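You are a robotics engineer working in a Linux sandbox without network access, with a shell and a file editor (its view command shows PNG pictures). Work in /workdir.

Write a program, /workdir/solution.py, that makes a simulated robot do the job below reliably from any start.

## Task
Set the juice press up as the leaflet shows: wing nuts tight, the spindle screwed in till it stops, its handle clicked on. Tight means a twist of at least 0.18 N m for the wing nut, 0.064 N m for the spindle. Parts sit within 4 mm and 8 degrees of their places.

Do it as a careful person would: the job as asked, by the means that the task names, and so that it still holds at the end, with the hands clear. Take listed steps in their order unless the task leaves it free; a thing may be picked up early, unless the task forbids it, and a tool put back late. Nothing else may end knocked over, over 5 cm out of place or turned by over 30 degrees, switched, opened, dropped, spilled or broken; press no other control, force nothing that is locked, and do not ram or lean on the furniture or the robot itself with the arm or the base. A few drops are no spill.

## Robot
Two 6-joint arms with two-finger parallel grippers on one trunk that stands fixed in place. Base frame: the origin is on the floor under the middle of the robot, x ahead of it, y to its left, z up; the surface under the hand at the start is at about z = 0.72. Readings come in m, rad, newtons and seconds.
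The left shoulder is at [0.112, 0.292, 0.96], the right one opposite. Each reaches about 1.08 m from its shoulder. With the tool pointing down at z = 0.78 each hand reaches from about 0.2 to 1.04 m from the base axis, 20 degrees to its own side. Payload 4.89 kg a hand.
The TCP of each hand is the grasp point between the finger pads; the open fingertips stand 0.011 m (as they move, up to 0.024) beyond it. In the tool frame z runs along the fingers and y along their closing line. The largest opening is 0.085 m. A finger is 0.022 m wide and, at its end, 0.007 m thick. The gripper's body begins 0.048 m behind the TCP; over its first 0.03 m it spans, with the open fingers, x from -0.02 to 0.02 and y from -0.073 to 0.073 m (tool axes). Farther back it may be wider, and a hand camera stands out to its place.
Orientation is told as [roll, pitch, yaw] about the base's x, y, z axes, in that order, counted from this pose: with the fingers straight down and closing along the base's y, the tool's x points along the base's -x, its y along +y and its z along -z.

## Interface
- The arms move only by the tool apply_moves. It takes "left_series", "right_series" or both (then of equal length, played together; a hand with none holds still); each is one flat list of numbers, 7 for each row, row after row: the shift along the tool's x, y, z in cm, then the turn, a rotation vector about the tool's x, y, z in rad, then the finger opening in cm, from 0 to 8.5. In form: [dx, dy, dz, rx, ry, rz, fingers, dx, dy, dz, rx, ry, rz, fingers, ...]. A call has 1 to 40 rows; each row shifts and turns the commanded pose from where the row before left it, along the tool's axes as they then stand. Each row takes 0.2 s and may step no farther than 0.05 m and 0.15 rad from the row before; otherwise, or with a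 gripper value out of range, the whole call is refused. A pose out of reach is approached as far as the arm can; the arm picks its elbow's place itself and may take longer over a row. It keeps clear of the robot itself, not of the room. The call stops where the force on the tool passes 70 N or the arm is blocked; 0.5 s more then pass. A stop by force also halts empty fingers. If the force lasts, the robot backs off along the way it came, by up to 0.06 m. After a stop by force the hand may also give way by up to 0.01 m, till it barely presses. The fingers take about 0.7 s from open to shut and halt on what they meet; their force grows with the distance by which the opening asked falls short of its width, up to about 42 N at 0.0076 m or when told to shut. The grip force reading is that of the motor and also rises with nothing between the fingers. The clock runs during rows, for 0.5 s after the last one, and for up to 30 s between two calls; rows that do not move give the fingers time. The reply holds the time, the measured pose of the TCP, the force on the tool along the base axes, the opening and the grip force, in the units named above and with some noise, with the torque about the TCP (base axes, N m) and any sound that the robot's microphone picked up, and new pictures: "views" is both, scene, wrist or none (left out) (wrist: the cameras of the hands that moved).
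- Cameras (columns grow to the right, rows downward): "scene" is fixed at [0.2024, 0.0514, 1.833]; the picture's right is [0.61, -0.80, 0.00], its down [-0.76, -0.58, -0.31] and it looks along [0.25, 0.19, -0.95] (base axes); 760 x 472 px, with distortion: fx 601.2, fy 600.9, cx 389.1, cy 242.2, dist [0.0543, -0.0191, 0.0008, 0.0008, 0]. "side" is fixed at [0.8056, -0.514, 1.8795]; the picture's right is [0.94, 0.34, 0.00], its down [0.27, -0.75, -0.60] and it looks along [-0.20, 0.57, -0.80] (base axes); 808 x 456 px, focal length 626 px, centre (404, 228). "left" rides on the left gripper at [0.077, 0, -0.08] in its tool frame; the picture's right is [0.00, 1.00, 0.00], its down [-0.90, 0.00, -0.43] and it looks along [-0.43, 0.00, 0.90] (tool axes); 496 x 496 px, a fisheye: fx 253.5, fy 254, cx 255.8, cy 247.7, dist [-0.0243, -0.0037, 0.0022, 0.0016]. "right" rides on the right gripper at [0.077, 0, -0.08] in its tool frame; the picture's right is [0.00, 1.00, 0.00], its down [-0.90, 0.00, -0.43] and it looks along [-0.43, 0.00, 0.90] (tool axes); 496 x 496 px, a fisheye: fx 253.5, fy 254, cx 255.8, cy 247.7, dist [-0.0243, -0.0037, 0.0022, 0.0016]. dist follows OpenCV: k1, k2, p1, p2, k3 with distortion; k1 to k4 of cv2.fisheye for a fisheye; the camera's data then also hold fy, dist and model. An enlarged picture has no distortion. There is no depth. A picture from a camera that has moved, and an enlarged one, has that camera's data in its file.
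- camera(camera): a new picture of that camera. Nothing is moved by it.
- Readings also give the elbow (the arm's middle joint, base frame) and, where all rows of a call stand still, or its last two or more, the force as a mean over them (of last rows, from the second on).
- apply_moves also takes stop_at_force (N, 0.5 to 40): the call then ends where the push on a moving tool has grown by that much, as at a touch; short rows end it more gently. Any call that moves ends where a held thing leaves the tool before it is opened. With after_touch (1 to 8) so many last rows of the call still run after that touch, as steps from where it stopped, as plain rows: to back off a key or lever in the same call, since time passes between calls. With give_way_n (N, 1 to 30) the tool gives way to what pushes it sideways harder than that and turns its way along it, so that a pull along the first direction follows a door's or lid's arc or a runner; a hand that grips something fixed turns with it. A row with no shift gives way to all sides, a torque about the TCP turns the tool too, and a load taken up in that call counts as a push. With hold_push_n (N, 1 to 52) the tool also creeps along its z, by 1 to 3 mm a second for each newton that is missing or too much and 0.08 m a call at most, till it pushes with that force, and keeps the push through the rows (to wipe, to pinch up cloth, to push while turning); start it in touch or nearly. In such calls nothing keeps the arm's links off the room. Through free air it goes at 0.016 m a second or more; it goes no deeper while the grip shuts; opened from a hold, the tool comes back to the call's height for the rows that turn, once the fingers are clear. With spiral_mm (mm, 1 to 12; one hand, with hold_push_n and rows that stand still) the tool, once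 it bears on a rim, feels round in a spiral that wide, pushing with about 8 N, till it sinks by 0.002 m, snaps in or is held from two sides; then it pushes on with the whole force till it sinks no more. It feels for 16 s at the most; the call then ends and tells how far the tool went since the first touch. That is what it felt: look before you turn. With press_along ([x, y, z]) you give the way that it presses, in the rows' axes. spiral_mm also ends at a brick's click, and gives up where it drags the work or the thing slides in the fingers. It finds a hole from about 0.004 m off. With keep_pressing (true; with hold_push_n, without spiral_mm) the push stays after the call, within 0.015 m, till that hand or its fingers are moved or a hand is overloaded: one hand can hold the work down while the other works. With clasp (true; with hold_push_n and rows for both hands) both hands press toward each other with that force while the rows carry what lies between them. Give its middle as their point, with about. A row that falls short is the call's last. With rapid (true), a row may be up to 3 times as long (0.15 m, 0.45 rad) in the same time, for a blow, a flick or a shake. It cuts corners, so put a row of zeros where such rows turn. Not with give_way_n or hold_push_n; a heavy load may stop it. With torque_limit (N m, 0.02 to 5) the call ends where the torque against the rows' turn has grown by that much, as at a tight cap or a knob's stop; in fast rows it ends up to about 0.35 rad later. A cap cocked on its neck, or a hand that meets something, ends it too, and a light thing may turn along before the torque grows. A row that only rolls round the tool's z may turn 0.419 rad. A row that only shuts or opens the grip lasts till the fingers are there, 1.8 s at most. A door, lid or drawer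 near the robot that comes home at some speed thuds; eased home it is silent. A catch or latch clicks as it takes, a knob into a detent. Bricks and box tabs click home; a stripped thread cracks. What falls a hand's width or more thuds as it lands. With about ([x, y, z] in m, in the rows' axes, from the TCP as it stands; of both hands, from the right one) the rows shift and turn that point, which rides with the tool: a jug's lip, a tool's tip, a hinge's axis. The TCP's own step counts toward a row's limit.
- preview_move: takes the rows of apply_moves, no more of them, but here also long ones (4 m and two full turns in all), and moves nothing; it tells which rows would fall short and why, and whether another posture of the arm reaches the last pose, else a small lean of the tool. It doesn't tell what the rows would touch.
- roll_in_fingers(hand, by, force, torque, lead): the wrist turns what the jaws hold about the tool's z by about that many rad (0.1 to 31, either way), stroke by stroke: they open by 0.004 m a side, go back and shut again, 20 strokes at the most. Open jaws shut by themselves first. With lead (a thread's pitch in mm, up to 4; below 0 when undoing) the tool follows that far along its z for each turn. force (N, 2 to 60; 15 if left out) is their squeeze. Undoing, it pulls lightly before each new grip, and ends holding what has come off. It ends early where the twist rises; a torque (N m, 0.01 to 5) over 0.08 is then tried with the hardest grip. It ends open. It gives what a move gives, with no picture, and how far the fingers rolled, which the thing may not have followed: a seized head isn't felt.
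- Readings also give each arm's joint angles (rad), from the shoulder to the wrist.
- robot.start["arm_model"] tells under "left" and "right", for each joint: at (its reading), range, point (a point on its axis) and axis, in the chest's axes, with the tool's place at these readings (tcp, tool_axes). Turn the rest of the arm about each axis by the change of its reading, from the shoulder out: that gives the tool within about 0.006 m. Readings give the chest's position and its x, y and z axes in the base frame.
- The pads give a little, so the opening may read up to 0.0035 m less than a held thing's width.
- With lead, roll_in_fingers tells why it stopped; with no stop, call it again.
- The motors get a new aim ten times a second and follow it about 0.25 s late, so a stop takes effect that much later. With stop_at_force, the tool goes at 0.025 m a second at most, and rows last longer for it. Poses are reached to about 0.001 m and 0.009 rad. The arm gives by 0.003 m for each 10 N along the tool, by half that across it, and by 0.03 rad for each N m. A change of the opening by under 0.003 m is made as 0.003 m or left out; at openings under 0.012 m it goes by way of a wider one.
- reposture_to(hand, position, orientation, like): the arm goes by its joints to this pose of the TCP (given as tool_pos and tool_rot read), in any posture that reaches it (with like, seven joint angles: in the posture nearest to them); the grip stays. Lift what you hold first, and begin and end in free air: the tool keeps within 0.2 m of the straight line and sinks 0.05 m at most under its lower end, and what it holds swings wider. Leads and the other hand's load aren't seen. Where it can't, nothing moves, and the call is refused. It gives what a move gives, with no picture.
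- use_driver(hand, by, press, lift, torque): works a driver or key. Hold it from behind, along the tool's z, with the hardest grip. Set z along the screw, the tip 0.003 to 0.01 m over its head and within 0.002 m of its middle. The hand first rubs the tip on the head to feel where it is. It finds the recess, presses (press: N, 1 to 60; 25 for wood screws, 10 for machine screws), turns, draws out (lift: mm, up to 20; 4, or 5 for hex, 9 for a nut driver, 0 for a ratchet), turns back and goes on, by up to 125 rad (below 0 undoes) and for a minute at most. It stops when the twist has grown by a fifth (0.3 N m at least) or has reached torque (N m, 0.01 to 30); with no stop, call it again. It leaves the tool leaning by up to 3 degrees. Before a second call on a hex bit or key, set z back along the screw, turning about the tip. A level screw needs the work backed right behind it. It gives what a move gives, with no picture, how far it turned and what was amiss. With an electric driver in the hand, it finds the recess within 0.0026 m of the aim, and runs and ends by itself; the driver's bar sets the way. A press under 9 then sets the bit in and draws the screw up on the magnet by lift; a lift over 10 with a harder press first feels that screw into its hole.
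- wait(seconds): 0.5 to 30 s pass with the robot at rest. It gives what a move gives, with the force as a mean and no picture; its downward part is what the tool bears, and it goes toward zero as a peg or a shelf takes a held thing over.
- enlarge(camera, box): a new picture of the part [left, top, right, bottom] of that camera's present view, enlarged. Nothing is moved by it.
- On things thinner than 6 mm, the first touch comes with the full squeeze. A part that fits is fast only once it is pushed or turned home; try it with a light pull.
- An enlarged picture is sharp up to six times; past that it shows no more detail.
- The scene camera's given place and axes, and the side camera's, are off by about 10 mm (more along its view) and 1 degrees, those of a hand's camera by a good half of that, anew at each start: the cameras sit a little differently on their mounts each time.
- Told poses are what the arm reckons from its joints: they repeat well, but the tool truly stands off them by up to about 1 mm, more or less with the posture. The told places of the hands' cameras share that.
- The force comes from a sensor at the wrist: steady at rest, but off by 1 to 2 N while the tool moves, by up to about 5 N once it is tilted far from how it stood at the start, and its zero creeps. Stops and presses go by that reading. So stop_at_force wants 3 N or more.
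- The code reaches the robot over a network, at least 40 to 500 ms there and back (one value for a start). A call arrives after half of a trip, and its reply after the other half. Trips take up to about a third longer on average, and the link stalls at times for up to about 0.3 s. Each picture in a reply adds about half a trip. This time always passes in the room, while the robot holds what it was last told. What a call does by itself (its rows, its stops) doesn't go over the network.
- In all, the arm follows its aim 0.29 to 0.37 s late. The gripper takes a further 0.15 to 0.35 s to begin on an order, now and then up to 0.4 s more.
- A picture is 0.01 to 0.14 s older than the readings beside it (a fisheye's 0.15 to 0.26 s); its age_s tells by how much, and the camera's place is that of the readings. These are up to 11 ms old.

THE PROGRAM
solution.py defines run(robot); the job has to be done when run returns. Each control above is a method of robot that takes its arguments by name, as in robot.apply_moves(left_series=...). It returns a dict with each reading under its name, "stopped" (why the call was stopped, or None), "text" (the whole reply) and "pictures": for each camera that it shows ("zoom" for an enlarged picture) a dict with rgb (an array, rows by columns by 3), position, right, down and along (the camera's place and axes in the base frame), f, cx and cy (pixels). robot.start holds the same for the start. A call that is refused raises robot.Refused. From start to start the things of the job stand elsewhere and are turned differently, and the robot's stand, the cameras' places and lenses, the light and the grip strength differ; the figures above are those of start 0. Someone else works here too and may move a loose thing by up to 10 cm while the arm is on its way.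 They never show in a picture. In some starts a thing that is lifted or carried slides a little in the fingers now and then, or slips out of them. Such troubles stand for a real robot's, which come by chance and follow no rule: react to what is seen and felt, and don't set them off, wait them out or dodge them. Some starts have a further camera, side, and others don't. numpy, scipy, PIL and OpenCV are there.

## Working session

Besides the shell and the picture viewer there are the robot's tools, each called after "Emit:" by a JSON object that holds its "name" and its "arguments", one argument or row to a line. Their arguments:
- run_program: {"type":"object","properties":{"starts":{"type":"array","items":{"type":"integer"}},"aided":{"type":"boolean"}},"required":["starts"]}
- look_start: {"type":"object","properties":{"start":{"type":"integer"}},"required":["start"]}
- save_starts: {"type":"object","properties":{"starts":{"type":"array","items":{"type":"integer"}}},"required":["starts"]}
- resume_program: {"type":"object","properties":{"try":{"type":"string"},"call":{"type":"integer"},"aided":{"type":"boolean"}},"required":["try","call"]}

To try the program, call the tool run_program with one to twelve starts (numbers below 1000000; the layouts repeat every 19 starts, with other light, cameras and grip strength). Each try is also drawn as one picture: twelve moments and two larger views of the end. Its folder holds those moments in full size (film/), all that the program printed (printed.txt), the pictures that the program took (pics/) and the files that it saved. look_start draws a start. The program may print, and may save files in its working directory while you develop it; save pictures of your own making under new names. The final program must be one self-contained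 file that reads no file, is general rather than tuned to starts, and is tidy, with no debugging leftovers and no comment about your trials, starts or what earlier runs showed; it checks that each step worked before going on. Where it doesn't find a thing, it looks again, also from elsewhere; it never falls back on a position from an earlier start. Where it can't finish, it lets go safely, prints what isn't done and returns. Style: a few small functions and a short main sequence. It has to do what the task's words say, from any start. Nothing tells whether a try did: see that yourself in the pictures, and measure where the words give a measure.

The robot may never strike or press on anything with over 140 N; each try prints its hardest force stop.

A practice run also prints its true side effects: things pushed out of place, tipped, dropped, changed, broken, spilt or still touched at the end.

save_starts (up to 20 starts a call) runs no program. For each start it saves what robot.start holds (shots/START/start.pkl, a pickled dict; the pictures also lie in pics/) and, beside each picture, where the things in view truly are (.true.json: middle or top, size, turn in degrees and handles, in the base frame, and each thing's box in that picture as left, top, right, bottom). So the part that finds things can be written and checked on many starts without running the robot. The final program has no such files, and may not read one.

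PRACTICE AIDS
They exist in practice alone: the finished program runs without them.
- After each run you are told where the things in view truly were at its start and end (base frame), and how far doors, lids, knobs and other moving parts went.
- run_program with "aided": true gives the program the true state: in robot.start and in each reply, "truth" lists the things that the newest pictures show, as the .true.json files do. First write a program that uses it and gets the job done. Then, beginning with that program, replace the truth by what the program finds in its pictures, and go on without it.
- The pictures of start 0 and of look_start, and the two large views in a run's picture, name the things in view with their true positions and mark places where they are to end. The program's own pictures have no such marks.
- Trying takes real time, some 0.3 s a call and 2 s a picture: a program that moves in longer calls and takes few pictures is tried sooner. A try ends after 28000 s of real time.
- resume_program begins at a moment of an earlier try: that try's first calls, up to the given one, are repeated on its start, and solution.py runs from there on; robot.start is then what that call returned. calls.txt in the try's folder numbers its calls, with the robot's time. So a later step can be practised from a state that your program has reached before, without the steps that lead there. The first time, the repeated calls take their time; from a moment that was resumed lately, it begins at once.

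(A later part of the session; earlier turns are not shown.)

```bash
cd /workdir; cat src/85_handle.py src/87_fasten.py src/90_steps.py
```

```text
# ---------------------------------------------------------------- picking up and setting down

def landing(cell, part, T):
    """Where a part first meets something if it falls straight down from a pose."""
    while T[2, 3] > cell.table and gaps(part.model, raised(T, -3 * MM), cell.things(part)).min() > -MM:
        T = raised(T, -3 * MM)
    return T


def check_hold(cell, point, radius):
    """Pictures a spot and refits the held part in that picture; returns the view."""
    hand, part = cell.hand, cell.held
    view, others = hand.look(point, radius), cell.things()[1:]
    T, score = fit(part.model, hand.T @ part.hold, [view], freedom(1, 0.3, 2, 2), narrowing(1.5), others)
    if score < 0.55:
        T, score = best([(T, score + 0.1), refit(part.model, hand.T @ part.hold, [view], others)])
    if score < 0.35 or hand.gap < 1.5 or part.model.distance(T, put(hand.T, np.array([0.012 * Z]))) > 0.02:
        cell.held, part.lost, part.T = None, True, landing(cell, part, hand.T @ part.hold)
        raise Trouble(f'the {part.model.name} is not in the hand')
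    part.T, part.hold = T, inv(hand.T) @ T
    return view


def slid(part, hold):
    """How far the held part has moved in the fingers since it was held so."""
    points = np.array([0 * Z, 2 * part.model.middle]) if part.model.fold == 0 else part.model.skin
    return np.linalg.norm(put(part.hold, points) - put(hold, points), axis=1).max()


def approach(cell, part, goals, views):
    """Brings the open hand over a part, as seen from there; returns the grip, or None if there is none."""
    hand = cell.hand
    for _ in range(4):
        grip = plan(cell, part, goals)[1]
        if not grip:
            return None
        hand.spread(grip.opening)
        hover = backed(part.T @ grip.T, HOVER, part)
        if apart(hand.T, hover)[0] > 3 * MM:
            cell.travel(hover)
        planned, views = part.T, [*views[:2], hand.look(part.middle, part.model.radius + 0.012)]
        if not recheck(cell, part, views):
            part.tried.append(grip.T)
            views = find(cell, part)
        elif (apart(planned, part.T)[0] < 4 * MM and apart(planned, part.T)[1] < 0.12
              and tightness(part.T @ grip.T, cell, part, grip.width, grip.opening, part.margin - 0.8 * MM) < np.inf):
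            return grip
    raise Trouble(f'the {part.model.name} could not be approached')


def close_on(cell, part, grip):
    """Goes down from hovering, and shuts the fingers on a part."""
    hand, T = cell.hand, part.T @ grip.T
    hand.move(backed(T, HOVER, part), rest=0)
    for _ in range(2):
        hand.move(T, step=3.5 * MM, stop_at_force=6)
    if apart(hand.T, T)[0] > 2.5 * MM:
        raise Trouble(f'the fingers met something beside the {part.model.name}')
    if part.model in (WASHER, NUT) and cell.room(raised(T, -1.5 * MM), grip.width, part).min() < 0:
        hand.move(raised(T, -4 * MM), step=0.5 * MM, stop_at_force=3)
        hand.move(raised(hand.aim, 0.8 * MM))
    view = hand.look(part.middle, part.model.radius + 0.012)
    if fit(part.model, part.T, [view], freedom(0.7, 0.5, 1, 2), narrowing(1.2, 0.7), cell.things(part)[1:])[1] < 0.35:
        raise Trouble(f'the {part.model.name} is no longer there')
    hand.fingers(grip.width - 10)
    cell.held, part.hold = part, inv(hand.T) @ part.T
    if abs(hand.gap - grip.width) > 2.5:
        hand.fingers(0)
        check_hold(cell, part.middle, part.model.radius + 0.012)


def pick(cell, part, goals, views):
    """Picks a part up so that it can be set down at one of the goals; False if there is no way to."""
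    hand, grip = cell.hand, approach(cell, part, goals, views)
    if not grip:
        return False
    part.tried.append(grip.T)
    close_on(cell, part, grip)
    start, hold = hand.aim, part.hold
    if hand.move(raised(start, lift_for(cell, part)), step=4 * MM, stop_at_force=20):
        raise Trouble(f'the {part.model.name} did not come free')
    check_hold(cell, put(hand.T @ hold, part.model.middle), part.model.radius + 0.012)
    if slid(part, hold) > 7 * MM:
        hand.move(start, step=2.5 * MM, stop_at_force=4)
        release(cell)
        raise Trouble(f'the {part.model.name} slid in the fingers')
    return True


def carry(cell, goals, height, support=None):
    """Takes the held part to a height over the best goal; returns that goal as seen from there."""
    hand, part = cell.hand, cell.held
    for _ in range(3):
        held = Grip(inv(part.hold), hand.gap + 1, None, 0)
        goal = best_goal(cell, part, held, [(cost, raised(T, 2 * MM)) for cost, T in goals], np.inf, {}, BRUSHING)[1]
        if goal is None:
            raise Trouble(f'there is no room to set the {part.model.name} down')
        goal = raised(goal, -2 * MM)
        cell.travel(raised(goal, height) @ held.T)
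        view = check_hold(cell, put(raised(goal, height / 2), part.model.middle), part.model.radius + height / 2 + 0.02)
        if apart(part.hold, inv(held.T))[0] < 3 * MM and apart(part.hold, inv(held.T))[1] < 0.07:
            break
    if support:
        others = [*cell.things(support)[1:], (part.model, part.T)]
        T, score = fit(support.model, support.T, [view], freedom(1, 0.1, 0, 0), narrowing(1.5), others)
        if score > 0.3:
            goal = T @ inv(support.T) @ goal
    return goal


def lower(cell, goal, entry):
    """Lowers the held part to a goal, feeling for the way in if it lands on a rim."""
    hand, part = cell.hand, cell.held

    def short():
        return (hand.T @ part.hold - goal)[2, 3]

    if not hand.move(raised(goal, entry + 6 * MM) @ inv(part.hold), step=5 * MM, stop_at_force=8):
        hand.move(raised(goal, -0.5 * MM) @ inv(part.hold), step=2.5 * MM, stop_at_force=8)
    if np.clip(entry / 2, 2 * MM, 3 * MM) < short() < entry + 6 * MM:
        hand.play([hand.aim] * 3, hold_push_n=8, spiral_mm=4, press_along=(-hand.T[2, :3]).tolist())
        hand.move(raised(hand.T, -short()), step=2.5 * MM, stop_at_force=8)
    if short() > 3.5 * MM:
        raise Trouble(f'the {part.model.name} did not go down into its place')


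def withdraw(cell):
    if cell.hand.move(backed(cell.hand.aim, HOVER), step=5 * MM, stop_at_force=8):
        raise Trouble('the hand did not come clear')


def release(cell):
    """Opens the fingers and lifts the hand off the part."""
    hand, part = cell.hand, cell.held
    part.T, cell.held = hand.T @ part.hold, None
    hand.fingers(hand.gap + LET_GO + 2)
    withdraw(cell)


def put_down(cell, places):
    entry = SOCKET_DEPTH if cell.held.model is SPINDLE else 0
    lower(cell, carry(cell, places, entry + LIFT), entry)
    release(cell)


def back_off(cell):
    """Lifts the hand after a mishap; it keeps what it still holds."""
    hand, part = cell.hand, cell.held
    if not part:
        hand.fingers(max(hand.opening, hand.gap + LET_GO))
    hand.move(backed(hand.aim, 0.04), step=5 * MM, stop_at_force=15)
    if part:
        check_hold(cell, put(hand.T @ part.hold, part.model.middle), part.model.radius + 0.02)


def let_go(cell):
    """Puts down what the hand holds, in a free place."""
    if cell.held:
        put_down(cell, [place for rest in cell.held.model.rests for place in free_places(cell, cell.held, rest)])
# ---------------------------------------------------------------- seating, screwing and clicking on

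ROLL_END = 2.88
Thread = collections.namedtuple('Thread', 'grips twist')
THREADS = {NUT: Thread(grips(around(HALVES, z=19), 4, (4,), (0,), spare=44), 0.36),
           SPINDLE: Thread(grips(around(ROUND, z=93), 28, (7,), (0,), spare=12), 0.2)}
HUB_GRIPS = grips(around(HALVES, z=9), 26, (5,), (0,))


def upright_at(place, T):
    """A place, turned about the vertical as a pose is."""
    return pose(place[:3, 3], turn_of(level(T)))


def regrip(cell, part, grips):
    """Rolls the open hand back as far as it goes, and shuts it on a part that stands on its thread."""
    hand = cell.hand
    grip = min((g for g in grips if hand.roll(part.T @ g.T) > -ROLL_END), key=lambda g: hand.roll(part.T @ g.T))
    T, hand.opening = part.T @ grip.T, grip.opening
    if apart(hand.aim, T)[0] > 8 * MM or lean(hand.aim @ DOWN) > 3:
        cell.travel(raised(T, 0.03))
    else:
        hand.twirl(hand.roll(T) - hand.roll(hand.aim), 0.4)
        hand.settle()
    if hand.move(T, step=3.5 * MM, stop_at_force=6):
        raise Trouble(f'the fingers met something beside the {part.model.name}')
    zero = hand.twist
    hand.fingers(grip.width - 10)
    if not max(grip.width - 5, 1.5) < hand.gap < grip.width + 4:
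        raise Trouble(f'the fingers missed the {part.model.name}')
    return zero


def tighten(hand, twist):
    """Turns on in small steps; True once the wrist keeps reading a twist."""
    for _ in range(16):
        if hand.roll(hand.aim) > ROLL_END:
            break
        hand.twirl(0.03, 0.1)
        for _ in range(3 if hand.twist >= twist else 0):
            hand.play([hand.aim])
            if hand.twist >= 0.9 * twist:
                return True
    return False


def follow(cell, part, place):
    """Refits the height and the turn of a part on its thread."""
    view = cell.hand.look(part.middle, part.model.radius + 0.008)
    T, score = fit(part.model, part.T, [view], freedom(1, 1.5, 0.5, 8), narrowing(2.5), cell.things(part)[1:])
    if score > 0.3:
        part.T = upright_at(raised(place, max((T - place)[2, 3], 0)), T)


def screw(cell, part, place):
    """Turns a part that stands on its thread home, stroke by stroke, and tightens it."""
    hand, thread = cell.hand, THREADS[part.model]
    for stroke in range(24):
        zero, before = regrip(cell, part, thread.grips), hand.T
        speed = 0.32 if stroke and (part.T - place)[2, 3] > 4 * MM else 0.16
        stopped = hand.twirl(ROLL_END - hand.roll(before), speed, hold_push_n=4, torque_limit=0.5 * thread.twist)
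        tight = stopped and tighten(hand, zero + thread.twist)
        if tight and (part.T - place + hand.T - before)[2, 3] > 3.5 * MM:
            hand.twirl(-ROLL_END - hand.roll(hand.aim), 0.16)
            tight = False
        part.T = raised(part.T @ pose(turn=Z * (hand.roll(before) - hand.roll(hand.T))), (hand.T - before)[2, 3])
        hand.fingers(thread.grips[0].opening)
        follow(cell, part, place)
        if tight:
            return withdraw(cell)
    raise Trouble(f'the {part.model.name} does not get tight')


def withstands_pull(cell, part):
    """Tries whether a part is fast, with a light pull."""
    hand = cell.hand
    regrip(cell, part, HUB_GRIPS)
    start = hand.aim
    fast = hand.move(raised(start, 4 * MM), step=0.5 * MM, stop_at_force=4)
    hand.move(start, step=MM, stop_at_force=10)
    hand.fingers(HUB_GRIPS[0].opening)
    withdraw(cell)
    return bool(fast)


def click_on(cell, part, place):
    """Presses the handle home with the shut fingertips."""
    hand, top = cell.hand, pose(2 * part.model.middle + fingertip(0) * MM * Z)
    T = min((part.T @ top @ turn @ DOWN for turn in ROUND), key=lambda T: apart(T, hand.aim)[1])
    cell.travel(raised(T, 0.02))
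    hand.fingers(0)
    hand.move(raised(T, -0.022), step=1.2 * MM, stop_at_force=32)
    clicked = any(sound in hand.reply.get('heard', '') for sound in ('snap', 'click'))
    withdraw(cell)
    if not (clicked or withstands_pull(cell, part)):
        raise Trouble('the handle did not click on')
# ---------------------------------------------------------------- the steps of the leaflet

def shift(cell, part, places, goals=()):
    """Moves a part with either hand to one of some places, from which it can go on to its goals; False if neither can."""
    for hand in (cell.left, cell.right):
        if effort(cell, hand, part, part.T, places) == np.inf:
            continue
        useful = [(cost + (effort(cell, cell.left, part, T, goals) if goals else 0), T) for cost, T in places]
        if effort(cell, hand, part, part.T, useful) < np.inf:
            work_with(cell, hand)
            if pick(cell, part, useful, find(cell, part)):
                put_down(cell, useful)
                return True
    return False


def put_aside(cell, part, goals=()):
    """Moves a part to a free place, or tips it upright there if it has fallen over; False if neither can be done."""
    for tip in part.model.tips if goals and lean(part.T) > 60 else ():
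        goals = free_places(cell, part, tip)
        if shift(cell, part, goals):
            part.lost = True
            return True
    return any(shift(cell, part, free_places(cell, part, rest), goals) for rest in part.rests)


def make_way(cell, part, goals):
    """Moves a part, or else what hems it in, so that it can be taken to its goals; else lets the hand brush past."""
    others = [p for p in cell.loose(part) if p.T is not None and (p.model is not SPINDLE or lean(p.T) > 45)]
    near = sorted((min(gaps(p.model, p.T, [(part.model, raised(part.T, 5 * MM))]))
                   + np.linalg.norm(p.middle - part.middle) - p.model.radius, i) for i, p in enumerate(others))
    if not (put_aside(cell, part, goals) or any(put_aside(cell, others[i]) for gap, i in near if gap < 0.12)):
        if part.margin == BRUSHING:
            raise Trouble(f'the {part.model.name} cannot be reached')
        part.margin = BRUSHING


# A part ends at a place (mm) on the axis of another, in one of some turns. It enters a guide of some
# depth on the way there, and is let go a rise above the place, to drop or to be fastened from there.
Step = collections.namedtuple('Step', 'model on at turns entry rise fasten', defaults=[0, None])
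STEPS = [Step(BEAKER, FRAME, (RING_X, 0, BASE_TOP), ROUND, 4 * MM),
         Step(PAN, FRAME, (0, 0, PEDESTAL_TOP), ROUND[:1], 9 * MM),
         Step(DISC, PAN, (0, 0, 66), ROUND, 20 * MM),
         Step(BASKET, PAN, (0, 0, 71.3), ROUND, 15 * MM),
         Step(PLATE, BASKET, (0, 0, 129.6), ROUND, 16 * MM),
         Step(BEAM, FRAME, (0, 0, POST_TOP), ACROSS, 34 * MM),
         *[Step(WASHER, FRAME, (0, y, 211.8), ROUND, 15 * MM, 3.5 * MM) for y in (POST_Y, -POST_Y)],
         *[Step(NUT, FRAME, (0, y, 214.8), ROUND, 8 * MM, 7 * MM, screw) for y in (POST_Y, -POST_Y)],
         Step(SPINDLE, BEAM, (0, 0, 162.5), ROUND, 48.5 * MM, 11.5 * MM, screw),
         Step(HANDLE, SPINDLE, (0, 0, 264.3), ACROSS, 10 * MM, 2.2 * MM, click_on)]


def place_of(cell, step):
    """The part on which a step's part sits, and the pose in which it belongs there."""
    x, y, z = np.array(step.at) * MM
    support = next(part for part in cell.parts if part.model is step.on)
    return support, pose((*put(support.T, np.array([x, y, 0]))[:2], cell.table + z), turn_of(cell.frame.T))


def in_place(T, place, step):
    x, y, z = (T - place)[:3, 3]
    return (np.hypot(x, y) < 2.8 * MM and -3 * MM < z < step.rise + 3 * MM and lean(T) < 6.5
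            and min(apart(level(T), place @ turn)[1] for turn in step.turns) < 0.14)


def fetch(cell, part, place, step, goals):
    """Picks a step's part up, clearing the way if need be; False if it stands in its place already."""
    for _ in range(5):
        work_with(cell, cell.left)
        views = find(cell, part)
        if in_place(part.T, place, step):
            return False
        if pick(cell, part, goals, views):
            return True
        make_way(cell, part, goals)
    raise Trouble(f'the {part.model.name} cannot be picked up')


def confirm(cell, part, place, step):
    """Checks by eye that a part that was let go sits in its place."""
    view = cell.hand.look(part.middle, part.model.radius + 0.012)
    part.T, score = fit(part.model, part.T, [view], freedom(1, 1.5, 1, 3), narrowing(2.5), cell.things(part)[1:])
    if score < 0.45 or not in_place(part.T, place, step):
        find(cell, part)
    if not in_place(part.T, place, step):
        raise Trouble(f'the {part.model.name} does not sit in its place')


def fit_on(cell, part, step):
    """One attempt at a step, from wherever its part is."""
    support, place = place_of(cell, step)
    goals = [(0, raised(place, step.rise) @ turn) for turn in step.turns]
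    if cell.held or fetch(cell, part, place, step, goals):
        lower(cell, carry(cell, goals, step.entry + 14 * MM, support), step.entry)
        release(cell)
        confirm(cell, part, place, step)
    if step.fasten:
        part.T = upright_at(raised(place, (part.T - place)[2, 3]), part.T)
        step.fasten(cell, part, place)
        confirm(cell, part, place, step._replace(rise=0))
    part.T, part.seated = upright_at(pose((*part.T[:2, 3], place[2, 3])), part.T), True


def shut_in(cell, part):
    """Whether the press, once built up as far as a part's step, would leave no way to take that part."""
    poses, places = [p.T for p in cell.parts], free_places(cell, part, part.rests[0])
    for step in itertools.takewhile(lambda step: step.model is not part.model, STEPS):
        next(p for p in cell.parts if p.model is step.model).T = place_of(cell, step)[1] @ step.turns[0]
    cost = effort(cell, cell.left, part, part.T, places)
    for p, T in zip(cell.parts, poses):
        p.T = T
    return cost == np.inf


def look_ahead(cell):
    """Takes out early the small parts that would be shut in behind the press."""
    for part in cell.loose():
        if part.model in (NUT, HANDLE) and part.T is not None:
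            x, y, _ = put(inv(cell.frame.T), part.middle)
            if x > 0.03 and abs(y) < 0.16 and shut_in(cell, part):
                put_aside(cell, part)


def recover(cell, part, attempt):
    """Gets ready for a new attempt after a mishap."""
    back_off(cell)
    if attempt % 2 == 0 or cell.held is not part:
        let_go(cell)
    if not cell.held:
        for other in cell.loose(part):
            if other.lost:
                find(cell, other)
        if attempt % 4 == 0:
            take_stock(cell, scan(cell), [cell.board, *cell.loose(part)])


def do(cell, step):
    """Does a step of the leaflet, with new attempts after mishaps."""
    part = min((p for p in cell.loose() if p.model is step.model), key=lambda p: p.T is None)
    for attempt in range(12):
        try:
            if attempt:
                recover(cell, part, attempt)
            if step is STEPS[0] and not cell.held:
                look_ahead(cell)
            return fit_on(cell, part, step)
        except (Trouble, cell.hand.robot.Refused) as trouble:
            print(f'{part.model.name}, attempt {attempt + 1}: {trouble}')
    raise Trouble(f'the {part.model.name} could not be fitted')


def clear_hands(cell):
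    """Lets go of whatever is held and takes the working hand away."""
    for attempt in range(3 if cell.frame.T is not None else 0):
        try:
            if attempt or cell.hand.opening < cell.hand.gap - 2:
                back_off(cell)
            let_go(cell)
            return park(cell, cell.hand)
        except (Trouble, cell.hand.robot.Refused) as trouble:
            print(f'The hand is not clear: {trouble}.')


def run(robot):
    cell, undone = Cell(robot), list(STEPS)
    try:
        survey(cell)
        while undone:
            do(cell, undone[0])
            del undone[0]
        print('The juice press is set up.')
    except (Trouble, robot.Refused) as trouble:
        print(f'Stopped: {trouble}. Not fitted:', ', '.join(step.model.name for step in undone))
    clear_hands(cell)
```

```bash
cd /workdir; cat dev/evalstock.py dev/evaldrops.py dev/synth.py dev/at.py dev/why.py dev/drop.py; ls dev; ls -d */ | head -50
```

```text
exec(open('/workdir/dev/stock.py').read())
def truths(n):
    out={}
    for f in glob.glob(f'/workdir/shots/{n%19}/**/*.true.json',recursive=True):
        d=json.load(open(f))
        for t in (d if isinstance(d,list) else d['things']):
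            if 'centre' in t: out[(NAMES.get(t['name'],t['name']),tuple(t['centre']))]=t
    return out
for name in sys.argv[1:]:
    t0=time.process_time(); TR=truths(int(name.split('start')[1]))
    R=Run(name); cal,views=survey_views(R); cell=R.cell(cal,True); cell.frame.T=R.F
    for p in cell.parts[1:]: p.T=None
    o=[]
    for p in cell.parts[1:]:
        m=p.model; fits=spot(cell,p,views,put(R.F,-.11*X),.38); p.T,sc=likeliest(cell,p,fits,views)
        if p.T is None: o.append(f'{m.name}:NONE'); continue
        c=put(p.T,(m.corners.min(0)+m.corners.max(0))/2); same=[t for k,t in TR.items() if k[0]==m.name]
        if not same: continue
        t=min(same,key=lambda t:np.linalg.norm(c-t['centre'])); d=np.linalg.norm(c-t['centre'])*1e3; a=abs(lean(p.T)-t['tilt'])
        if d>4 or a>10 or sc<.38 and m is not BOARD:
            o.append(f'{m.name}:{d:.0f}mm/{a:.0f}d/{sc:.2f}')
            if d>20: o.append(R.fmt(p.T)+str([(round(np.min([np.linalg.norm(put(T,m.middle)-t['centre']) for t in same])*1e3),round(float(s),2),round(float(evidence(cell,p,T,s,views)),1)) for T,s in fits if s>.2]))
    print(name,*o,'cpu %.0f'%(time.process_time()-t0),flush=True)
exec(open('/workdir/dev/drops.py').read())
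def err(model,T,t):
    if T is None: return 999,999
    c=(model.corners.min(0)+model.corners.max(0))/2; a=lean(T); b=t['tilt']
    if model in (WASHER,DISC): a,b=min(a,180-a),min(b,180-b)
    return np.linalg.norm(put(T,c)-t['centre'])*1e3, abs(a-b)
names=[a for a in sys.argv[1:] if a!='-v'] or None; tally=collections.Counter(); bad=[]; good=collections.defaultdict(list); t00=time.process_time()
for s,R,cell,part,last,t,wide,close in samples(names):
    part.lost=True; m=part.model; middle=np.r_[last[:2,3],cell.table]
    if np.abs(middle[:2]-t['centre'][:2]).max()>.15 or len(close)<2: tally['far']+=1; continue
    finds=g['sightings'](cell,part,wide,middle,.15) if 'sightings' in g else [spot(cell,part,wide,middle,.15),spot(cell,part,wide,cell.frame.middle,.11,np.arange(12,85,12.5))]
    finds=sorted([f for f in finds if f[0] is not None],key=lambda f:-f[1])
    hit=[i for i,f in enumerate(finds) if err(m,f[0],t)[0]<max(20,m.radius*500)]
    res='miss'; e=(0,0); sc=0
    if hit:
        part.T=finds[hit[0]][0]; ok=recheck(cell,part,close); e=err(m,part.T,t)
        sc=fit(m,part.T,close,freedom(.3,.3,.3,.3),[.5*MM],cell.things(part)[1:])[1]
        res='rejected' if not ok else 'ok' if e[0]<3 and e[1]<8 else 'wrong'
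    tally[res]+=1
    if res=='ok': good[m.name].append((round(finds[hit[0]][1],2),round(sc,2),hit[0]))
    else:
        print(s,m.name,'tilt',t['tilt'],res,'rank',hit[:1],np.round([f[1] for f in finds],2),'e',np.round(e),'sc %.2f'%sc,flush=True)
        T=part.T if hit else finds[0][0] if finds else None
        v=close[0] if hit else wide[0]
        bad.append(overlay(v,[(m,T)] if T is not None else [],text=f'{s} {m.name} {res}')); 
for m,v in good.items(): print(m,' '.join(f'{a:.2f}/{b:.2f}'+'*'*c for a,b,c in v))
print(dict(tally),'cpu %.0f'%(time.process_time()-t00))
if bad: mont(bad[:20],cols=4 if len(bad)<13 else 5,size=320 if len(bad)<13 else 256)
import re
exec(open('/workdir/dev/layouts.py').read())
exec(open('/workdir/dev/why.py').read())
L=layouts(); R=Run('024_start50'); base=R.cell(60)
def drop(m,T,things,table):
    lo,hi=table-put(T,m.corners)[:,2].min(),table+.06-put(T,m.corners)[:,2].min()
    ok=lambda h: gaps(m,raised(T,h),things).min()>-.2*MM
    if ok(lo): return raised(T,lo)
    if not ok(hi): return None
    for _ in range(7):
        mid=(lo+hi)/2
        lo,hi=(lo,mid) if ok(mid) else (mid,hi)
    return raised(T,hi)
def settle(m,T,things,table):
    T=drop(m,T,things,table)
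    if T is None or put(T,m.corners)[:,2].min()<table+.3*MM: return T
    for a in (12,12,6,3):
        c=[T]+[drop(m,nudge(m,T,np.r_[0,0,0,s*np.radians(a)*T[:3,k]]),things,table) for k in ((0,2) if m is NUT else (0,1)) for s in (1,-1)]
        T=min((t for t in c if t is not None),key=lambda t:put(t,m.middle)[2])
    return T
def scene(seed,idx,rest=None,area=None):
    rng=np.random.default_rng(seed); cell=base; m=cell.parts[idx].model
    Ts=L[rng.integers(19)]; F=L[rng.integers(19)][0]
    step=[s for s in STEPS if s.model is m][0]; k=STEPS.index(step)
    for p,T in zip(cell.parts,Ts): p.T,p.seated,p.margin,p.tried,p.lost=(None if T is None else F@inv(Ts[0])@T),False,ROOMY,[],False
    cell.hand=cell.left; cell.held=None
    cell.left.T=cell.left.aim=pose((.45,F[1,3]-.1,1.1))@DOWN; cell.right.T=cell.right.aim=pose((.36,-.48,1.3))@DOWN
    for s in STEPS[:k]:
        p=next(p for p in cell.loose() if p.model is s.model); p.T=F@pose(np.array(s.at)*MM)@s.turns[0]; p.seated=True
    part=cell.parts[idx]
    for _ in range(400):
        o=L[rng.integers(19)]
        if o[idx] is None: continue
        xy=put(F@inv(o[0])@o[idx],m.middle)[:2]+rng.uniform(-1,1,2)*(area or .035)
        T=pose((*xy,0))@spin(Z,rng.uniform(0,360))@resting(m,(ON_SIDE if m is NUT else np.eye(4)) if rest is None else rest,cell.table)
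        if cell.bench_room(put(T,m.skin)).min()<2*MM: continue
        th=[t for t in cell.things(part)[1:]]
        if rest is not None:
            low=put(T,m.corners); low=low[low[:,2]<cell.table+2*MM]+4*MM*Z
            if (BOARD.solids[0].distance(put(inv(cell.board.T),low))<0).all(): T=raised(T,8*MM)
            if gaps(m,raised(T,3*MM),th).min()<2*MM: continue
        elif m in (PAN,BASKET,BEAKER,PLATE):
            if gaps(m,raised(T,MM),th).min()<5*MM: continue
        else: T=settle(m,T,th,cell.table)
        if T is not None and put(T,m.corners)[:,2].min()<cell.table+.019: break
    part.T=T; place=F@pose(np.array(step.at)*MM)
    return cell,part,[(0,raised(place,step.rise)@u) for u in step.turns]
LOG=[]
def _work(cell,hand):
    F=cell.frame.T; cell.hand=hand
    for h in (cell.left,cell.right):
        h.T=h.aim=(pose((.45,F[1,3]-.1,1.1)) if h is hand else pose((.36,F[1,3]+.1 if h is cell.left else -.48,1.3)))@DOWN
def _pick(cell,part,goals,views):
    grip=plan(cell,part,goals)[1]
    if not grip: return False
    cell.held=part; part.hold=inv(grip.T); part.grip=grip; return True
def _put(cell,places):
    part=cell.held; goal=best_goal(cell,part,part.grip,places,np.inf,{})[1]
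    LOG.append(f'{cell.hand.name[0]}:{part.model.name.split()[-1]}>{lean(goal):.0f}(w{part.grip.width} {lean(part.T@part.grip.T@DOWN):.0f}/{lean(goal@part.grip.T@DOWN):.0f})'); part.T=goal; cell.held=None
def _find(cell,part):
    if part.lost: part.T=pose((*part.middle[:2],0))@resting(part.model,pose(turn=turn_of(level(part.T))),cell.table); part.lost=False
g.update(work_with=_work,pick=_pick,put_down=_put,find=_find)
def solve(cell,part,goals):
    LOG.clear()
    try:
        for _ in range(5):
            _work(cell,cell.left); _find(cell,part)
            if grip:=plan(cell,part,goals)[1]: return ' '.join(LOG+['brush']*(part.margin<0)+[f'direct(w{grip.width})'])
            make_way(cell,part,goals)
    except Trouble: pass
    return ' '.join(LOG+['NO'])
if __name__=='__main__' and len(sys.argv)>2:
    for a in sys.argv[1:]:
        idx,n0,n1,*r=map(int,a.split(',')); C=collections.Counter(); t=time.time()
        for seed in range(n0,n1):
            cell,part,goals=scene(seed,idx,base.parts[idx].model.rests[r[0]] if r else None,.08 if r else None); w=solve(cell,part,goals); C[re.sub(r' \d+/\d+','',w)]+=1; R.F=cell.frame.T
            if 'NO' in w: print(part.model.name,r,seed,R.fmt(part.T),cell.frame.T[:2,3],w,flush=True)
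        print('==',part.model.name,r,dict(C),round(time.time()-t),flush=True)
exec(open('/workdir/dev/replay.py').read())
exec(open('/workdir/dev/why.py').read())
def crop(v,p,r=.06,size=300,things=()):
    uv=v.project(np.array(p)); h=max(v.data['f']*r/np.linalg.norm(v.eye-p),10); s=size/2/h
    im=cv2.warpAffine(v.rgb,np.array([[s,0,size/2-s*uv[0]],[0,s,size/2-s*uv[1]]]),(size,size),flags=cv2.INTER_CUBIC)
    for m,T in things:
        for u in (v.project(put(T,m.edges[m.seen_edges(T,v.eye)[0],:3]))-uv)*s+size/2: cv2.circle(im,tuple(np.clip(u,-99,999).astype(int).tolist()),1,(0,255,255),-1)
    cv2.putText(im,str(v.call),(3,14),0,.5,(255,255,0),1,cv2.LINE_AA); return im
def seeing(R,p,a,b):
    vs=[R.view(c) for c in R.looks if a<=c<=b]
    return [v for v in vs if v.shows(v.project(np.array(p)),5) and (np.array(p)-v.eye)@v.camera[:3,2]>0]
def why(cell,part):
    c=collections.Counter(); lift={m.name:round(1000*min(gaps(part.model,raised(part.T,h*MM),[(m,T)]).min() for h in (8,18,30)),1) for m,T in cell.things(part)}
    for grip in GRIPS[part.model]:
        A=part.T@grip.T
        if lean(A@DOWN)>50: continue
        if awkwardness(A,cell.hand,0)>1e9: c['reach']+=1; continue
        if gaps(jaws(round(grip.opening)), grip.T, [(part.model, np.eye(4))]).min() < MM: c['self']+=1; continue
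        r=set()
        for d,gap in((0,grip.width),(4*MM,grip.opening),(.02,grip.opening),(.04,grip.opening),(.06,grip.opening)):
            T=backed(A,d)
            if 1: r|={'arm-'+m.name.split()[-1] for m,at in cell.things(part) if m.distance(at,cell.hand.forearm(T)).min()<ARM_GIRTH}
            for m,at in cell.things(part):
                if gaps(gripper(round(gap)),T,[(m,at)]).min()<.6*MM: r.add(m.name.split()[-1])
        c['+'.join(sorted(r))]+=1
    return f"{(put(inv(cell.frame.T),part.middle)*1000).round()} {[(k,v) for k,v in lift.items() if v<0]} {c.most_common(6)}"


def nearly(cell,part,n=8,grips_=None,maxlean=80):
    """grips with the best least gap; names what limits them"""
    out=[]
    for grip in grips_ or GRIPS[part.model]:
        A=part.T@grip.T
        if lean(A@DOWN)>maxlean or awkwardness(A,cell.hand,0)>1e9: continue
        w=[(gaps(jaws(round(grip.opening)), grip.T, [(part.model, np.eye(4))]).min()-.4*MM,'self')]
        for d,gap in((0,grip.width),(4*MM,grip.opening),(.02,grip.opening),(.04,grip.opening),(.06,grip.opening)):
            T=backed(A,d,part); G=gripper(round(gap)); skin=put(T,G.skin)
            for m,at in cell.things(part):
                a=m.distance(at,cell.hand.forearm(T)).min()-ARM_GIRTH
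                if a<0: w.append((a,'arm-'+m.name.split()[-1]))
                if np.linalg.norm(put(at,m.middle)-put(T,G.middle))<m.radius+G.radius+FAR:
                    g=m.gaps(at,skin); w.append((min(g),f'{m.name.split()[-1]}#{np.argmin(g)}@{d*1e3:.0f}'))
                    g=G.gaps(T,put(at,m.skin)); w.append((min(g),f'{m.name.split()[-1]}>h{np.argmin(g)}@{d*1e3:.0f}'))
            if min(w)[0]<-.012: break
        w.sort(); out.append((w[0][0],f"w{grip.width} c{grip.cost:.1f} lean{lean(A@DOWN):.0f}/{lean(grip.T@DOWN):.0f} "+' '.join(f'{b}:{a*1e3:.1f}' for a,b in w[:3])))
    return [s for _,s in sorted(out,reverse=True)[:n]]
# ======== deliberate drops (testing only)
import os
_travel = _Cell.travel
DROPS = {}
def travel(cell, B):
    hand, part = cell.hand, cell.held
    if 'rng' not in DROPS:
        seed = int(abs(hand.robot.start['left_tool_pos'][0]) * 1e4 + abs(hand.robot.start['right_tool_pos'][1]) * 1e7); DROPS['rng'] = rng = np.random.default_rng(seed + SALT)
        DROPS['left'] = [p for p in cell.parts[2:] if rng.random() < CHANCE.get(p.model.name, 0)]; say('will drop', *DROPS['left'])
    if part in DROPS['left']:
        path = [hand.aim]
        for T in cell.route(B): path += hand.leg(path[-1], T)
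        if len(path) > 6:
            DROPS['left'].remove(part); k = int(DROPS['rng'].integers(min(7, len(path) - 1), min(len(path), 17)))
            steps = [inv(A) @ B for A, B in itertools.pairwise(path[:k + 1])]
            rows = [float(v) for i, s in enumerate(steps) for v in (*s[:3, 3] * 100, *turn_of(s), (hand.opening if i < k - 3 else hand.gap + 3.5) / 10)]
            hand.note(hand.robot.apply_moves(**{hand.name + '_series': rows + [0, 0, 0, 0, 0, 0, rows[-1]] * (k < 39)}))
            say('DROPPED', part, hand.T @ part.hold, k, len(path), hand.reply.get('heard')); hand.fingers(hand.opening)
            raise Trouble('the arm did not arrive: dropped on purpose')
    return _travel(cell, B)
_Cell.travel = travel
SALT = 0
CHANCE = {'beaker': .35, 'pan': .15, 'drain disc': .2, 'basket': .2, 'pressing plate': .35, 'cross beam': .2, 'washer': .25, 'wing nut': .15, 'spindle': .9, 'handle': 1}
at.py
ba0.py
base.py
best_019.py
best_021.py
bias.py
build.py
cal.pkl
close0.pkl
close1.pkl
close10.pkl
close11.pkl
close12.pkl
close13.pkl
close2.pkl
close3.pkl
close4.pkl
close5.pkl
close6.pkl
close8.pkl
closeups.py
dims.py
drop.py
drops.py
evalclose.py
evaldrops.py
evalfind.py
evalplan.py
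evalrecover.py
evalstock.py
exp1.py
exp10.py
exp11.py
exp2.py
exp3.py
exp4.py
exp5.py
exp6.py
exp7.py
exp8.py
exp9.py
found0.pkl
found1.pkl
found10.pkl
found11.pkl
found12.pkl
found13.pkl
found2.pkl
found3.pkl
found4.pkl
found5.pkl
found6.pkl
found8.pkl
full.py
hooks.py
layouts.pkl
layouts.py
lens9.pkl
lint.py
meas0.py
meas1.py
meas2.py
meas3.py
mont.py
n.sh
pads.py
recal.py
replay.py
resume.py
room.py
room2.py
sets.py
src_024
stock.py
sub.py
sum.sh
synth.py
tri.py
view.py
why.py
dev/
pics/
runs/
shots/
src/
start0/
```

```bash
cd /workdir; cat dev/replay.py dev/hooks.py dev/full.py dev/sum.sh dev/n.sh dev/build.py dev/lint.py
```

```text
import sys,pickle,time,json,glob; sys.path.insert(0,'/workdir/dev')
from view import *
g=load(); globals().update({k:v for k,v in g.items() if not k.startswith('__')})
np.set_printoptions(precision=2,suppress=True,linewidth=200)
def stream(p):
    with open(p,'rb') as f:
        while True:
            try: yield pickle.load(f)
            except EOFError: return
class Run:
    def __init__(s,d):
        s.d=d=(glob.glob(f'/workdir/runs/{d}')+glob.glob(f'/workdir/runs/{d}*'))[0]; s.log={c:(n,k,r) for c,n,k,r in stream(d+'/log.pkl')}; s.rec=list(stream(d+'/rec.pkl'))
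        s.start=dict(s.log[0][2]); s.start['pictures']={c:s.dec(p) for c,p in s.start['pictures'].items()}
        s.looks={c:k for c,t,k in s.rec if t=='look'}
        if 'state' in s.rec[-1][2] or any('state' in k for k in s.looks.values()):
            st=[k['state'] for c,t,k in s.rec if 'state' in k][-1]; s.F=st['parts'][0][0]; s.lenses={}
            for n,h in st['hands'].items():
                s.start['pictures'].setdefault(n,dict(h[4],rgb=np.full((496,496,3),128,np.uint8)))
                s.lenses[n]=L=Lens(s.start['pictures'][n],pose(s.start[n+'_tool_pos'],Rotation.from_euler('xyz',s.start[n+'_tool_rot']).as_rotvec())@DOWN); L.mount=h[2] if isinstance(h[2],tuple) else MOUNT; L.mount=L.mount[0] if isinstance(L.mount,tuple) else L.mount; L.error,L.table=h[:2]; L.error=L.error if h[2] is None or isinstance(h[2],tuple) else MOUNT@L.error@inv(MOUNT)
            s.lens=s.lenses['left']; return
        s.lens=Lens(s.start['pictures']['left']); s.lenses={'left':s.lens}
        for c,t,k in s.rec:
            if t=='survey': s.F=k['F']; s.lens.error=k['error']
            if t=='truth': s.truth=k['truth']
    def dec(s,p): return dict(p,rgb=cv2.imdecode(p['rgb'],1))
    def view(s,c):
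        k=s.looks[c]; p=s.dec(list(s.log[c][2]['pictures'].values())[0]); v=View(p,s.lenses[k.get('side','left')],k['gap']); v.call=c; return v
    def survey(s):
        e=[c for c,t,k in s.rec if t=='survey'][0]; return [s.view(c) for c in s.looks if c<=e][1:]
    def get(s,tag): return [(c,k) for c,t,k in s.rec if t==tag]
    def state(s,c,after=False):
        r=[k['state'] for cc,t,k in s.rec if cc<=c and 'state' in k and (after or cc<c or t=='look' or c not in s.looks)]; return r[-1]
    def cell(s,c,after=False):
        class Rb: start=s.start
        cell=Cell(Rb); st=s.state(c,after)
        for p,x in zip(cell.parts,st['parts']): p.T,p.hold,p.seated=x
        for h in (cell.left,cell.right):
            h.lens=s.lenses[h.name]; h.opening=st['hands'][h.name][3]
            h.note([r for cc,(n,k,r) in s.log.items() if cc<=c and 'left_tool_pos' in r][-1])
        cell.held=None if st['held'] is None else cell.parts[st['held']]; cell.hand=getattr(cell,st['hand']); return cell
    def fmt(s,x):
        if x is None: return 'None'
        L=inv(s.F)@x; return f"<{L[0,3]*1e3:.1f},{L[1,3]*1e3:.1f},{L[2,3]*1e3:.1f} l{lean(L):.1f} y{np.degrees(np.arctan2(L[1,0],L[0,0])):.0f}>"
# ======== dev hooks
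import pickle, time, traceback
TRUTH = {}; NOTES = open('notes.txt', 'w'); CALLS = [0]; CLOCK = [0]; DEPTH = [0]; CELL = []
def fmt(x):
    if isinstance(x, np.ndarray) and x.shape == (4, 4):
        L = inv(CELL[0].frame.T) @ x if CELL and CELL[0].frame.T is not None else x
        return f"<{L[0,3]*1e3:.1f},{L[1,3]*1e3:.1f},{L[2,3]*1e3:.1f} l{lean(L):.1f} y{np.degrees(np.arctan2(L[1,0],L[0,0])):.0f}>"
    if isinstance(x, Part): return x.model.name
    if isinstance(x, Grip): return f'Grip(w{x.width} c{x.cost:.1f} tilt{lean(x.T@DOWN):.0f})'
    return np.round(x, 3).tolist() if isinstance(x, (np.ndarray, float)) else x
def say(*a):
    print(f'[{CALLS[0]} {CLOCK[0]:.0f}s]' + ' ' * DEPTH[0], *[fmt(x) for x in a], file=NOTES, flush=True)
class Logged:
    def __init__(s, robot):
        s._r = robot; s.start = robot.start; s.Refused = robot.Refused
        s.keep('start', {}, robot.start)
    def keep(s, name, k, r):
        CLOCK[0] = r.get('time_s', CLOCK[0])
        for t in r.get('truth') or []: TRUTH[(t['name'], tuple(np.round(t.get('middle', t.get('centre', (0, 0, 0)))[:2], 2)))] = t
        d = dict(r); d['pictures'] = {c: dict(p, rgb=cv2.imencode('.png', p['rgb'], [cv2.IMWRITE_PNG_COMPRESSION, 1])[1]) for c, p in (r.get('pictures') or {}).items()}
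        with open('log.pkl', 'ab') as f: pickle.dump((CALLS[0], name, k, d), f)
        h = 'right' if 'right_series' in k else 'left'
        sound = [l for l in r.get('text', '').splitlines() if 'sound' in l.lower() or 'heard' in l.lower()]
        if name not in ('start', 'camera', 'enlarge') and (r.get('stopped') or sound or 'hold_push_n' in k or name != 'apply_moves'):
            say('  !', name, {a: b for a, b in k.items() if 'series' not in a and a != 'press_along'}, r.get('stopped'), sound, 'F', r[h + '_force'], 'M', r[h + '_ft_torque'])
    def __getattr__(s, name):
        def call(**k):
            r = getattr(s._r, name)(**k); CALLS[0] += 1; s.keep(name, k, r); return r
        return call
def record(tag, **k):
    with open('rec.pkl', 'ab') as f: pickle.dump((CALLS[0], tag, k), f)
def state(cell):
    return dict(parts=[(p.T, p.hold, p.seated) for p in cell.parts], lost=[p.lost for p in cell.parts], held=cell.parts.index(cell.held) if cell.held else None, hand=cell.hand.name,
                hands={h.name: (h.lens.error, h.lens.table, (h.lens.mount,), h.opening, {k: v for k, v in h.picture.items() if k != 'rgb'}) for h in (cell.left, cell.right)})
_look = Hand.look
def look(self, point, radius):
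    v = _look(self, point, radius); v.call = CALLS[0]
    record('look', T=self.T, gap=self.gap, point=point, radius=radius, side=self.name, state=state(CELL[0])); return v
Hand.look = look
LASTFIT = [None]
_fit = fit
def fit(*a, **k):
    LASTFIT[0] = _fit(*a, **k); return LASTFIT[0]
def spy(name, show):
    f = globals()[name]
    def g(*a, **k):
        DEPTH[0] += 1; t0 = time.process_time()
        try: r = f(*a, **k)
        except Trouble as e:
            if not getattr(e, 'told', 0): say(name, 'TROUBLE', e); e.told = 1
            raise
        finally: DEPTH[0] -= 1
        dt = time.process_time() - t0
        if name not in ('fit_on', 'let_go'): say(name, *show(r, *a), *([f'cpu {dt:.0f}s'] if dt > 8 else []))
        record(name, state=state(CELL[0]))
        return r
    globals()[name] = g
def feel(c): return ['gap', round(c.hand.gap, 1), 'F', np.round(c.hand.reply[c.hand.name + '_force'], 1).tolist()]
spy('calibrate', lambda r, c, *a: [c.hand.name, r[:3, 3], float(LASTFIT[0][1]), c.hand.lens.error[:3, 3] * 1e3])
spy('survey', lambda r, c: ['missing', [p.model.name for p in c.parts if p.T is None]])
spy('take_stock', lambda r, c, *a: [c.board.T])
spy('search', lambda r, c, p, l: [p, p.T])
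spy('find', lambda r, c, p: [p, p.T, float(LASTFIT[0][1])])
spy('approach', lambda r, c, p, *a: [r, p.T, float(LASTFIT[0][1]), 'lean', round(lean(c.hand.T @ DOWN))])
spy('close_on', lambda r, c, p, g: [*feel(c), 'off', ((c.hand.T - p.T @ g.T)[:3, 3] * 1e3).round(1)])
_check = check_hold
def check_hold(cell, *a):
    p = cell.held; h0 = p.hold; v = _check(cell, *a); d = inv(h0) @ p.hold
    say('hold', p.T, 'moved', ((put(p.hold, p.model.middle) - put(h0, p.model.middle)) * 1e3).round(1), np.degrees(h0[:3, :3] @ turn_of(d)).round(1), float(LASTFIT[0][1]), *feel(cell)); return v
spy('carry', lambda r, c, *a: [r, float(LASTFIT[0][1]), 'lean', round(lean(c.hand.T @ DOWN))])
spy('lower', lambda r, c, *a: [c.hand.T @ c.held.hold, *feel(c)])
spy('release', lambda r, c: feel(c))
spy('put_aside', lambda r, c, p, *a: [r, p, p.T])
spy('shut_in', lambda r, c, p: [r, p, p.T])
spy('regrip', lambda r, c, p, g: [c.hand.T, round(c.hand.roll(c.hand.T), 2), *feel(c), 'tw', r, c.hand.twist])
spy('tighten', lambda r, h, t: [r, t, h.twist, round(h.roll(h.T), 2)])
spy('follow', lambda r, c, p, *a: [p.T, float(LASTFIT[0][1])])
spy('confirm', lambda r, c, p, *a: [p, p.T, float(LASTFIT[0][1])])
spy('do', lambda r, c, st: ['DONE', st.model.name])
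spy('fit_on', lambda r, *a: [])
spy('let_go', lambda r, *a: [])
spy('click_on', lambda r, c, *a: [])
spy('withstands_pull', lambda r, c, *a: [r])
STEPS[-1] = STEPS[-1]._replace(fasten=click_on)
def begin(robot, saved=None):
    robot = Logged(robot)
    if saved:
        st = pickle.loads(bytes.fromhex(saved)); robot.start = dict(robot.start)
        robot.start['pictures'] = {n: dict(h[4], rgb=np.full((496, 496, 3), 128, np.uint8)) for n, h in st['hands'].items()}
    cell = Cell(robot); CELL.append(cell)
    if saved:
        for p, s in zip(cell.parts, st['parts']): p.T, p.hold, p.seated = s
        for h in (cell.left, cell.right): h.lens.error, h.lens.table, _, h.opening, _ = st['hands'][h.name]
        cell.held = None if st['held'] is None else cell.parts[st['held']]; cell.hand = getattr(cell, st['hand'])
    return cell
_run, _Cell = run, Cell
def run(robot):
    global Cell
    cell = begin(robot); Cell = lambda r: cell
    try: _run(cell.hand.robot)
    except Exception:
        say(traceback.format_exc()); print('CRASH')
    say('end cpu', time.process_time())
#!/bin/bash
# usage: sum.sh RUNNUMBER : troubles and odd things per start
for d in /workdir/runs/$1_start*; do echo "== $(basename $d) $(grep -c 'do DONE' $d/notes.txt) done, $(tail -1 $d/notes.txt)"; 
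grep -h "TROUBLE\|missing \['\|search \|put_aside\|heard: [^s]\|spiral\|withstands\|Traceback\|tighten False" $d/notes.txt | sed -E "s/stopped in row ([0-9]+) \((left|right) hand\): /row \1: /; s/; the commanded pose [a-z' ,]*//; s/apply_moves //; s/'//g; s/, /,/g; s/ +/ /g; s/ F \[.*//" | cut -c1-${W:-130} | head -${2:-12}; done
#!/bin/bash
# usage: n.sh run [from-pattern] [lines]
sed -n "/${2:-.}/,\$p" /workdir/runs/$1/notes.txt | grep -v '^ \|^Trace\|^$' | sed -E "s/stopped in row ([0-9]+) \((left|right) hand\): /row \1: /; s/the force on the tool changed by as much as was asked/FORCE/; s/; the commanded pose [a-z' ,]*//; s/apply_moves //; s/'//g; s/, /,/g" | cut -c1-${W:-190} | head -${3:-200}
import sys, glob
src=''.join(open(f).read() for f in sorted(glob.glob('/workdir/src/*.py'))).rstrip('\n')+'\n'
for f in sys.argv[1:]: src+='\n\n'+open(f).read()
compile(src,'solution.py','exec'); open('/workdir/solution.py','w').write(src); print(src.count('\n'),'lines')
import ast,builtins,sys,symtable
src=open('/workdir/solution.py').read(); t=ast.parse(src)
top=symtable.symtable(src,'s','exec'); G={s.get_name() for s in top.get_symbols() if s.is_assigned() or s.is_imported() or s.is_namespace()}
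used=set()
def walk(tb):
    for s in tb.get_symbols():
        if s.is_global() and s.is_referenced():
            used.add(s.get_name())
            if s.get_name() not in G and not hasattr(builtins,s.get_name()): print('undefined',s.get_name(),'in',tb.get_name())
        if tb.get_type()=='function' and s.is_local() and not s.is_referenced() and not s.is_free() and s.get_name() not in ('_','self') and not any(s.get_name() in [x.get_name() for x in c.get_symbols()] for c in tb.get_children()): print('unused',s.get_name(),'in',tb.get_name())
    for c in tb.get_children(): walk(c)
walk(top)
print('unused globals',sorted(G-used-{s.get_name() for s in top.get_symbols() if s.is_referenced()}))
print('long lines',[i+1 for i,l in enumerate(src.splitlines()) if len(l)>120])
```

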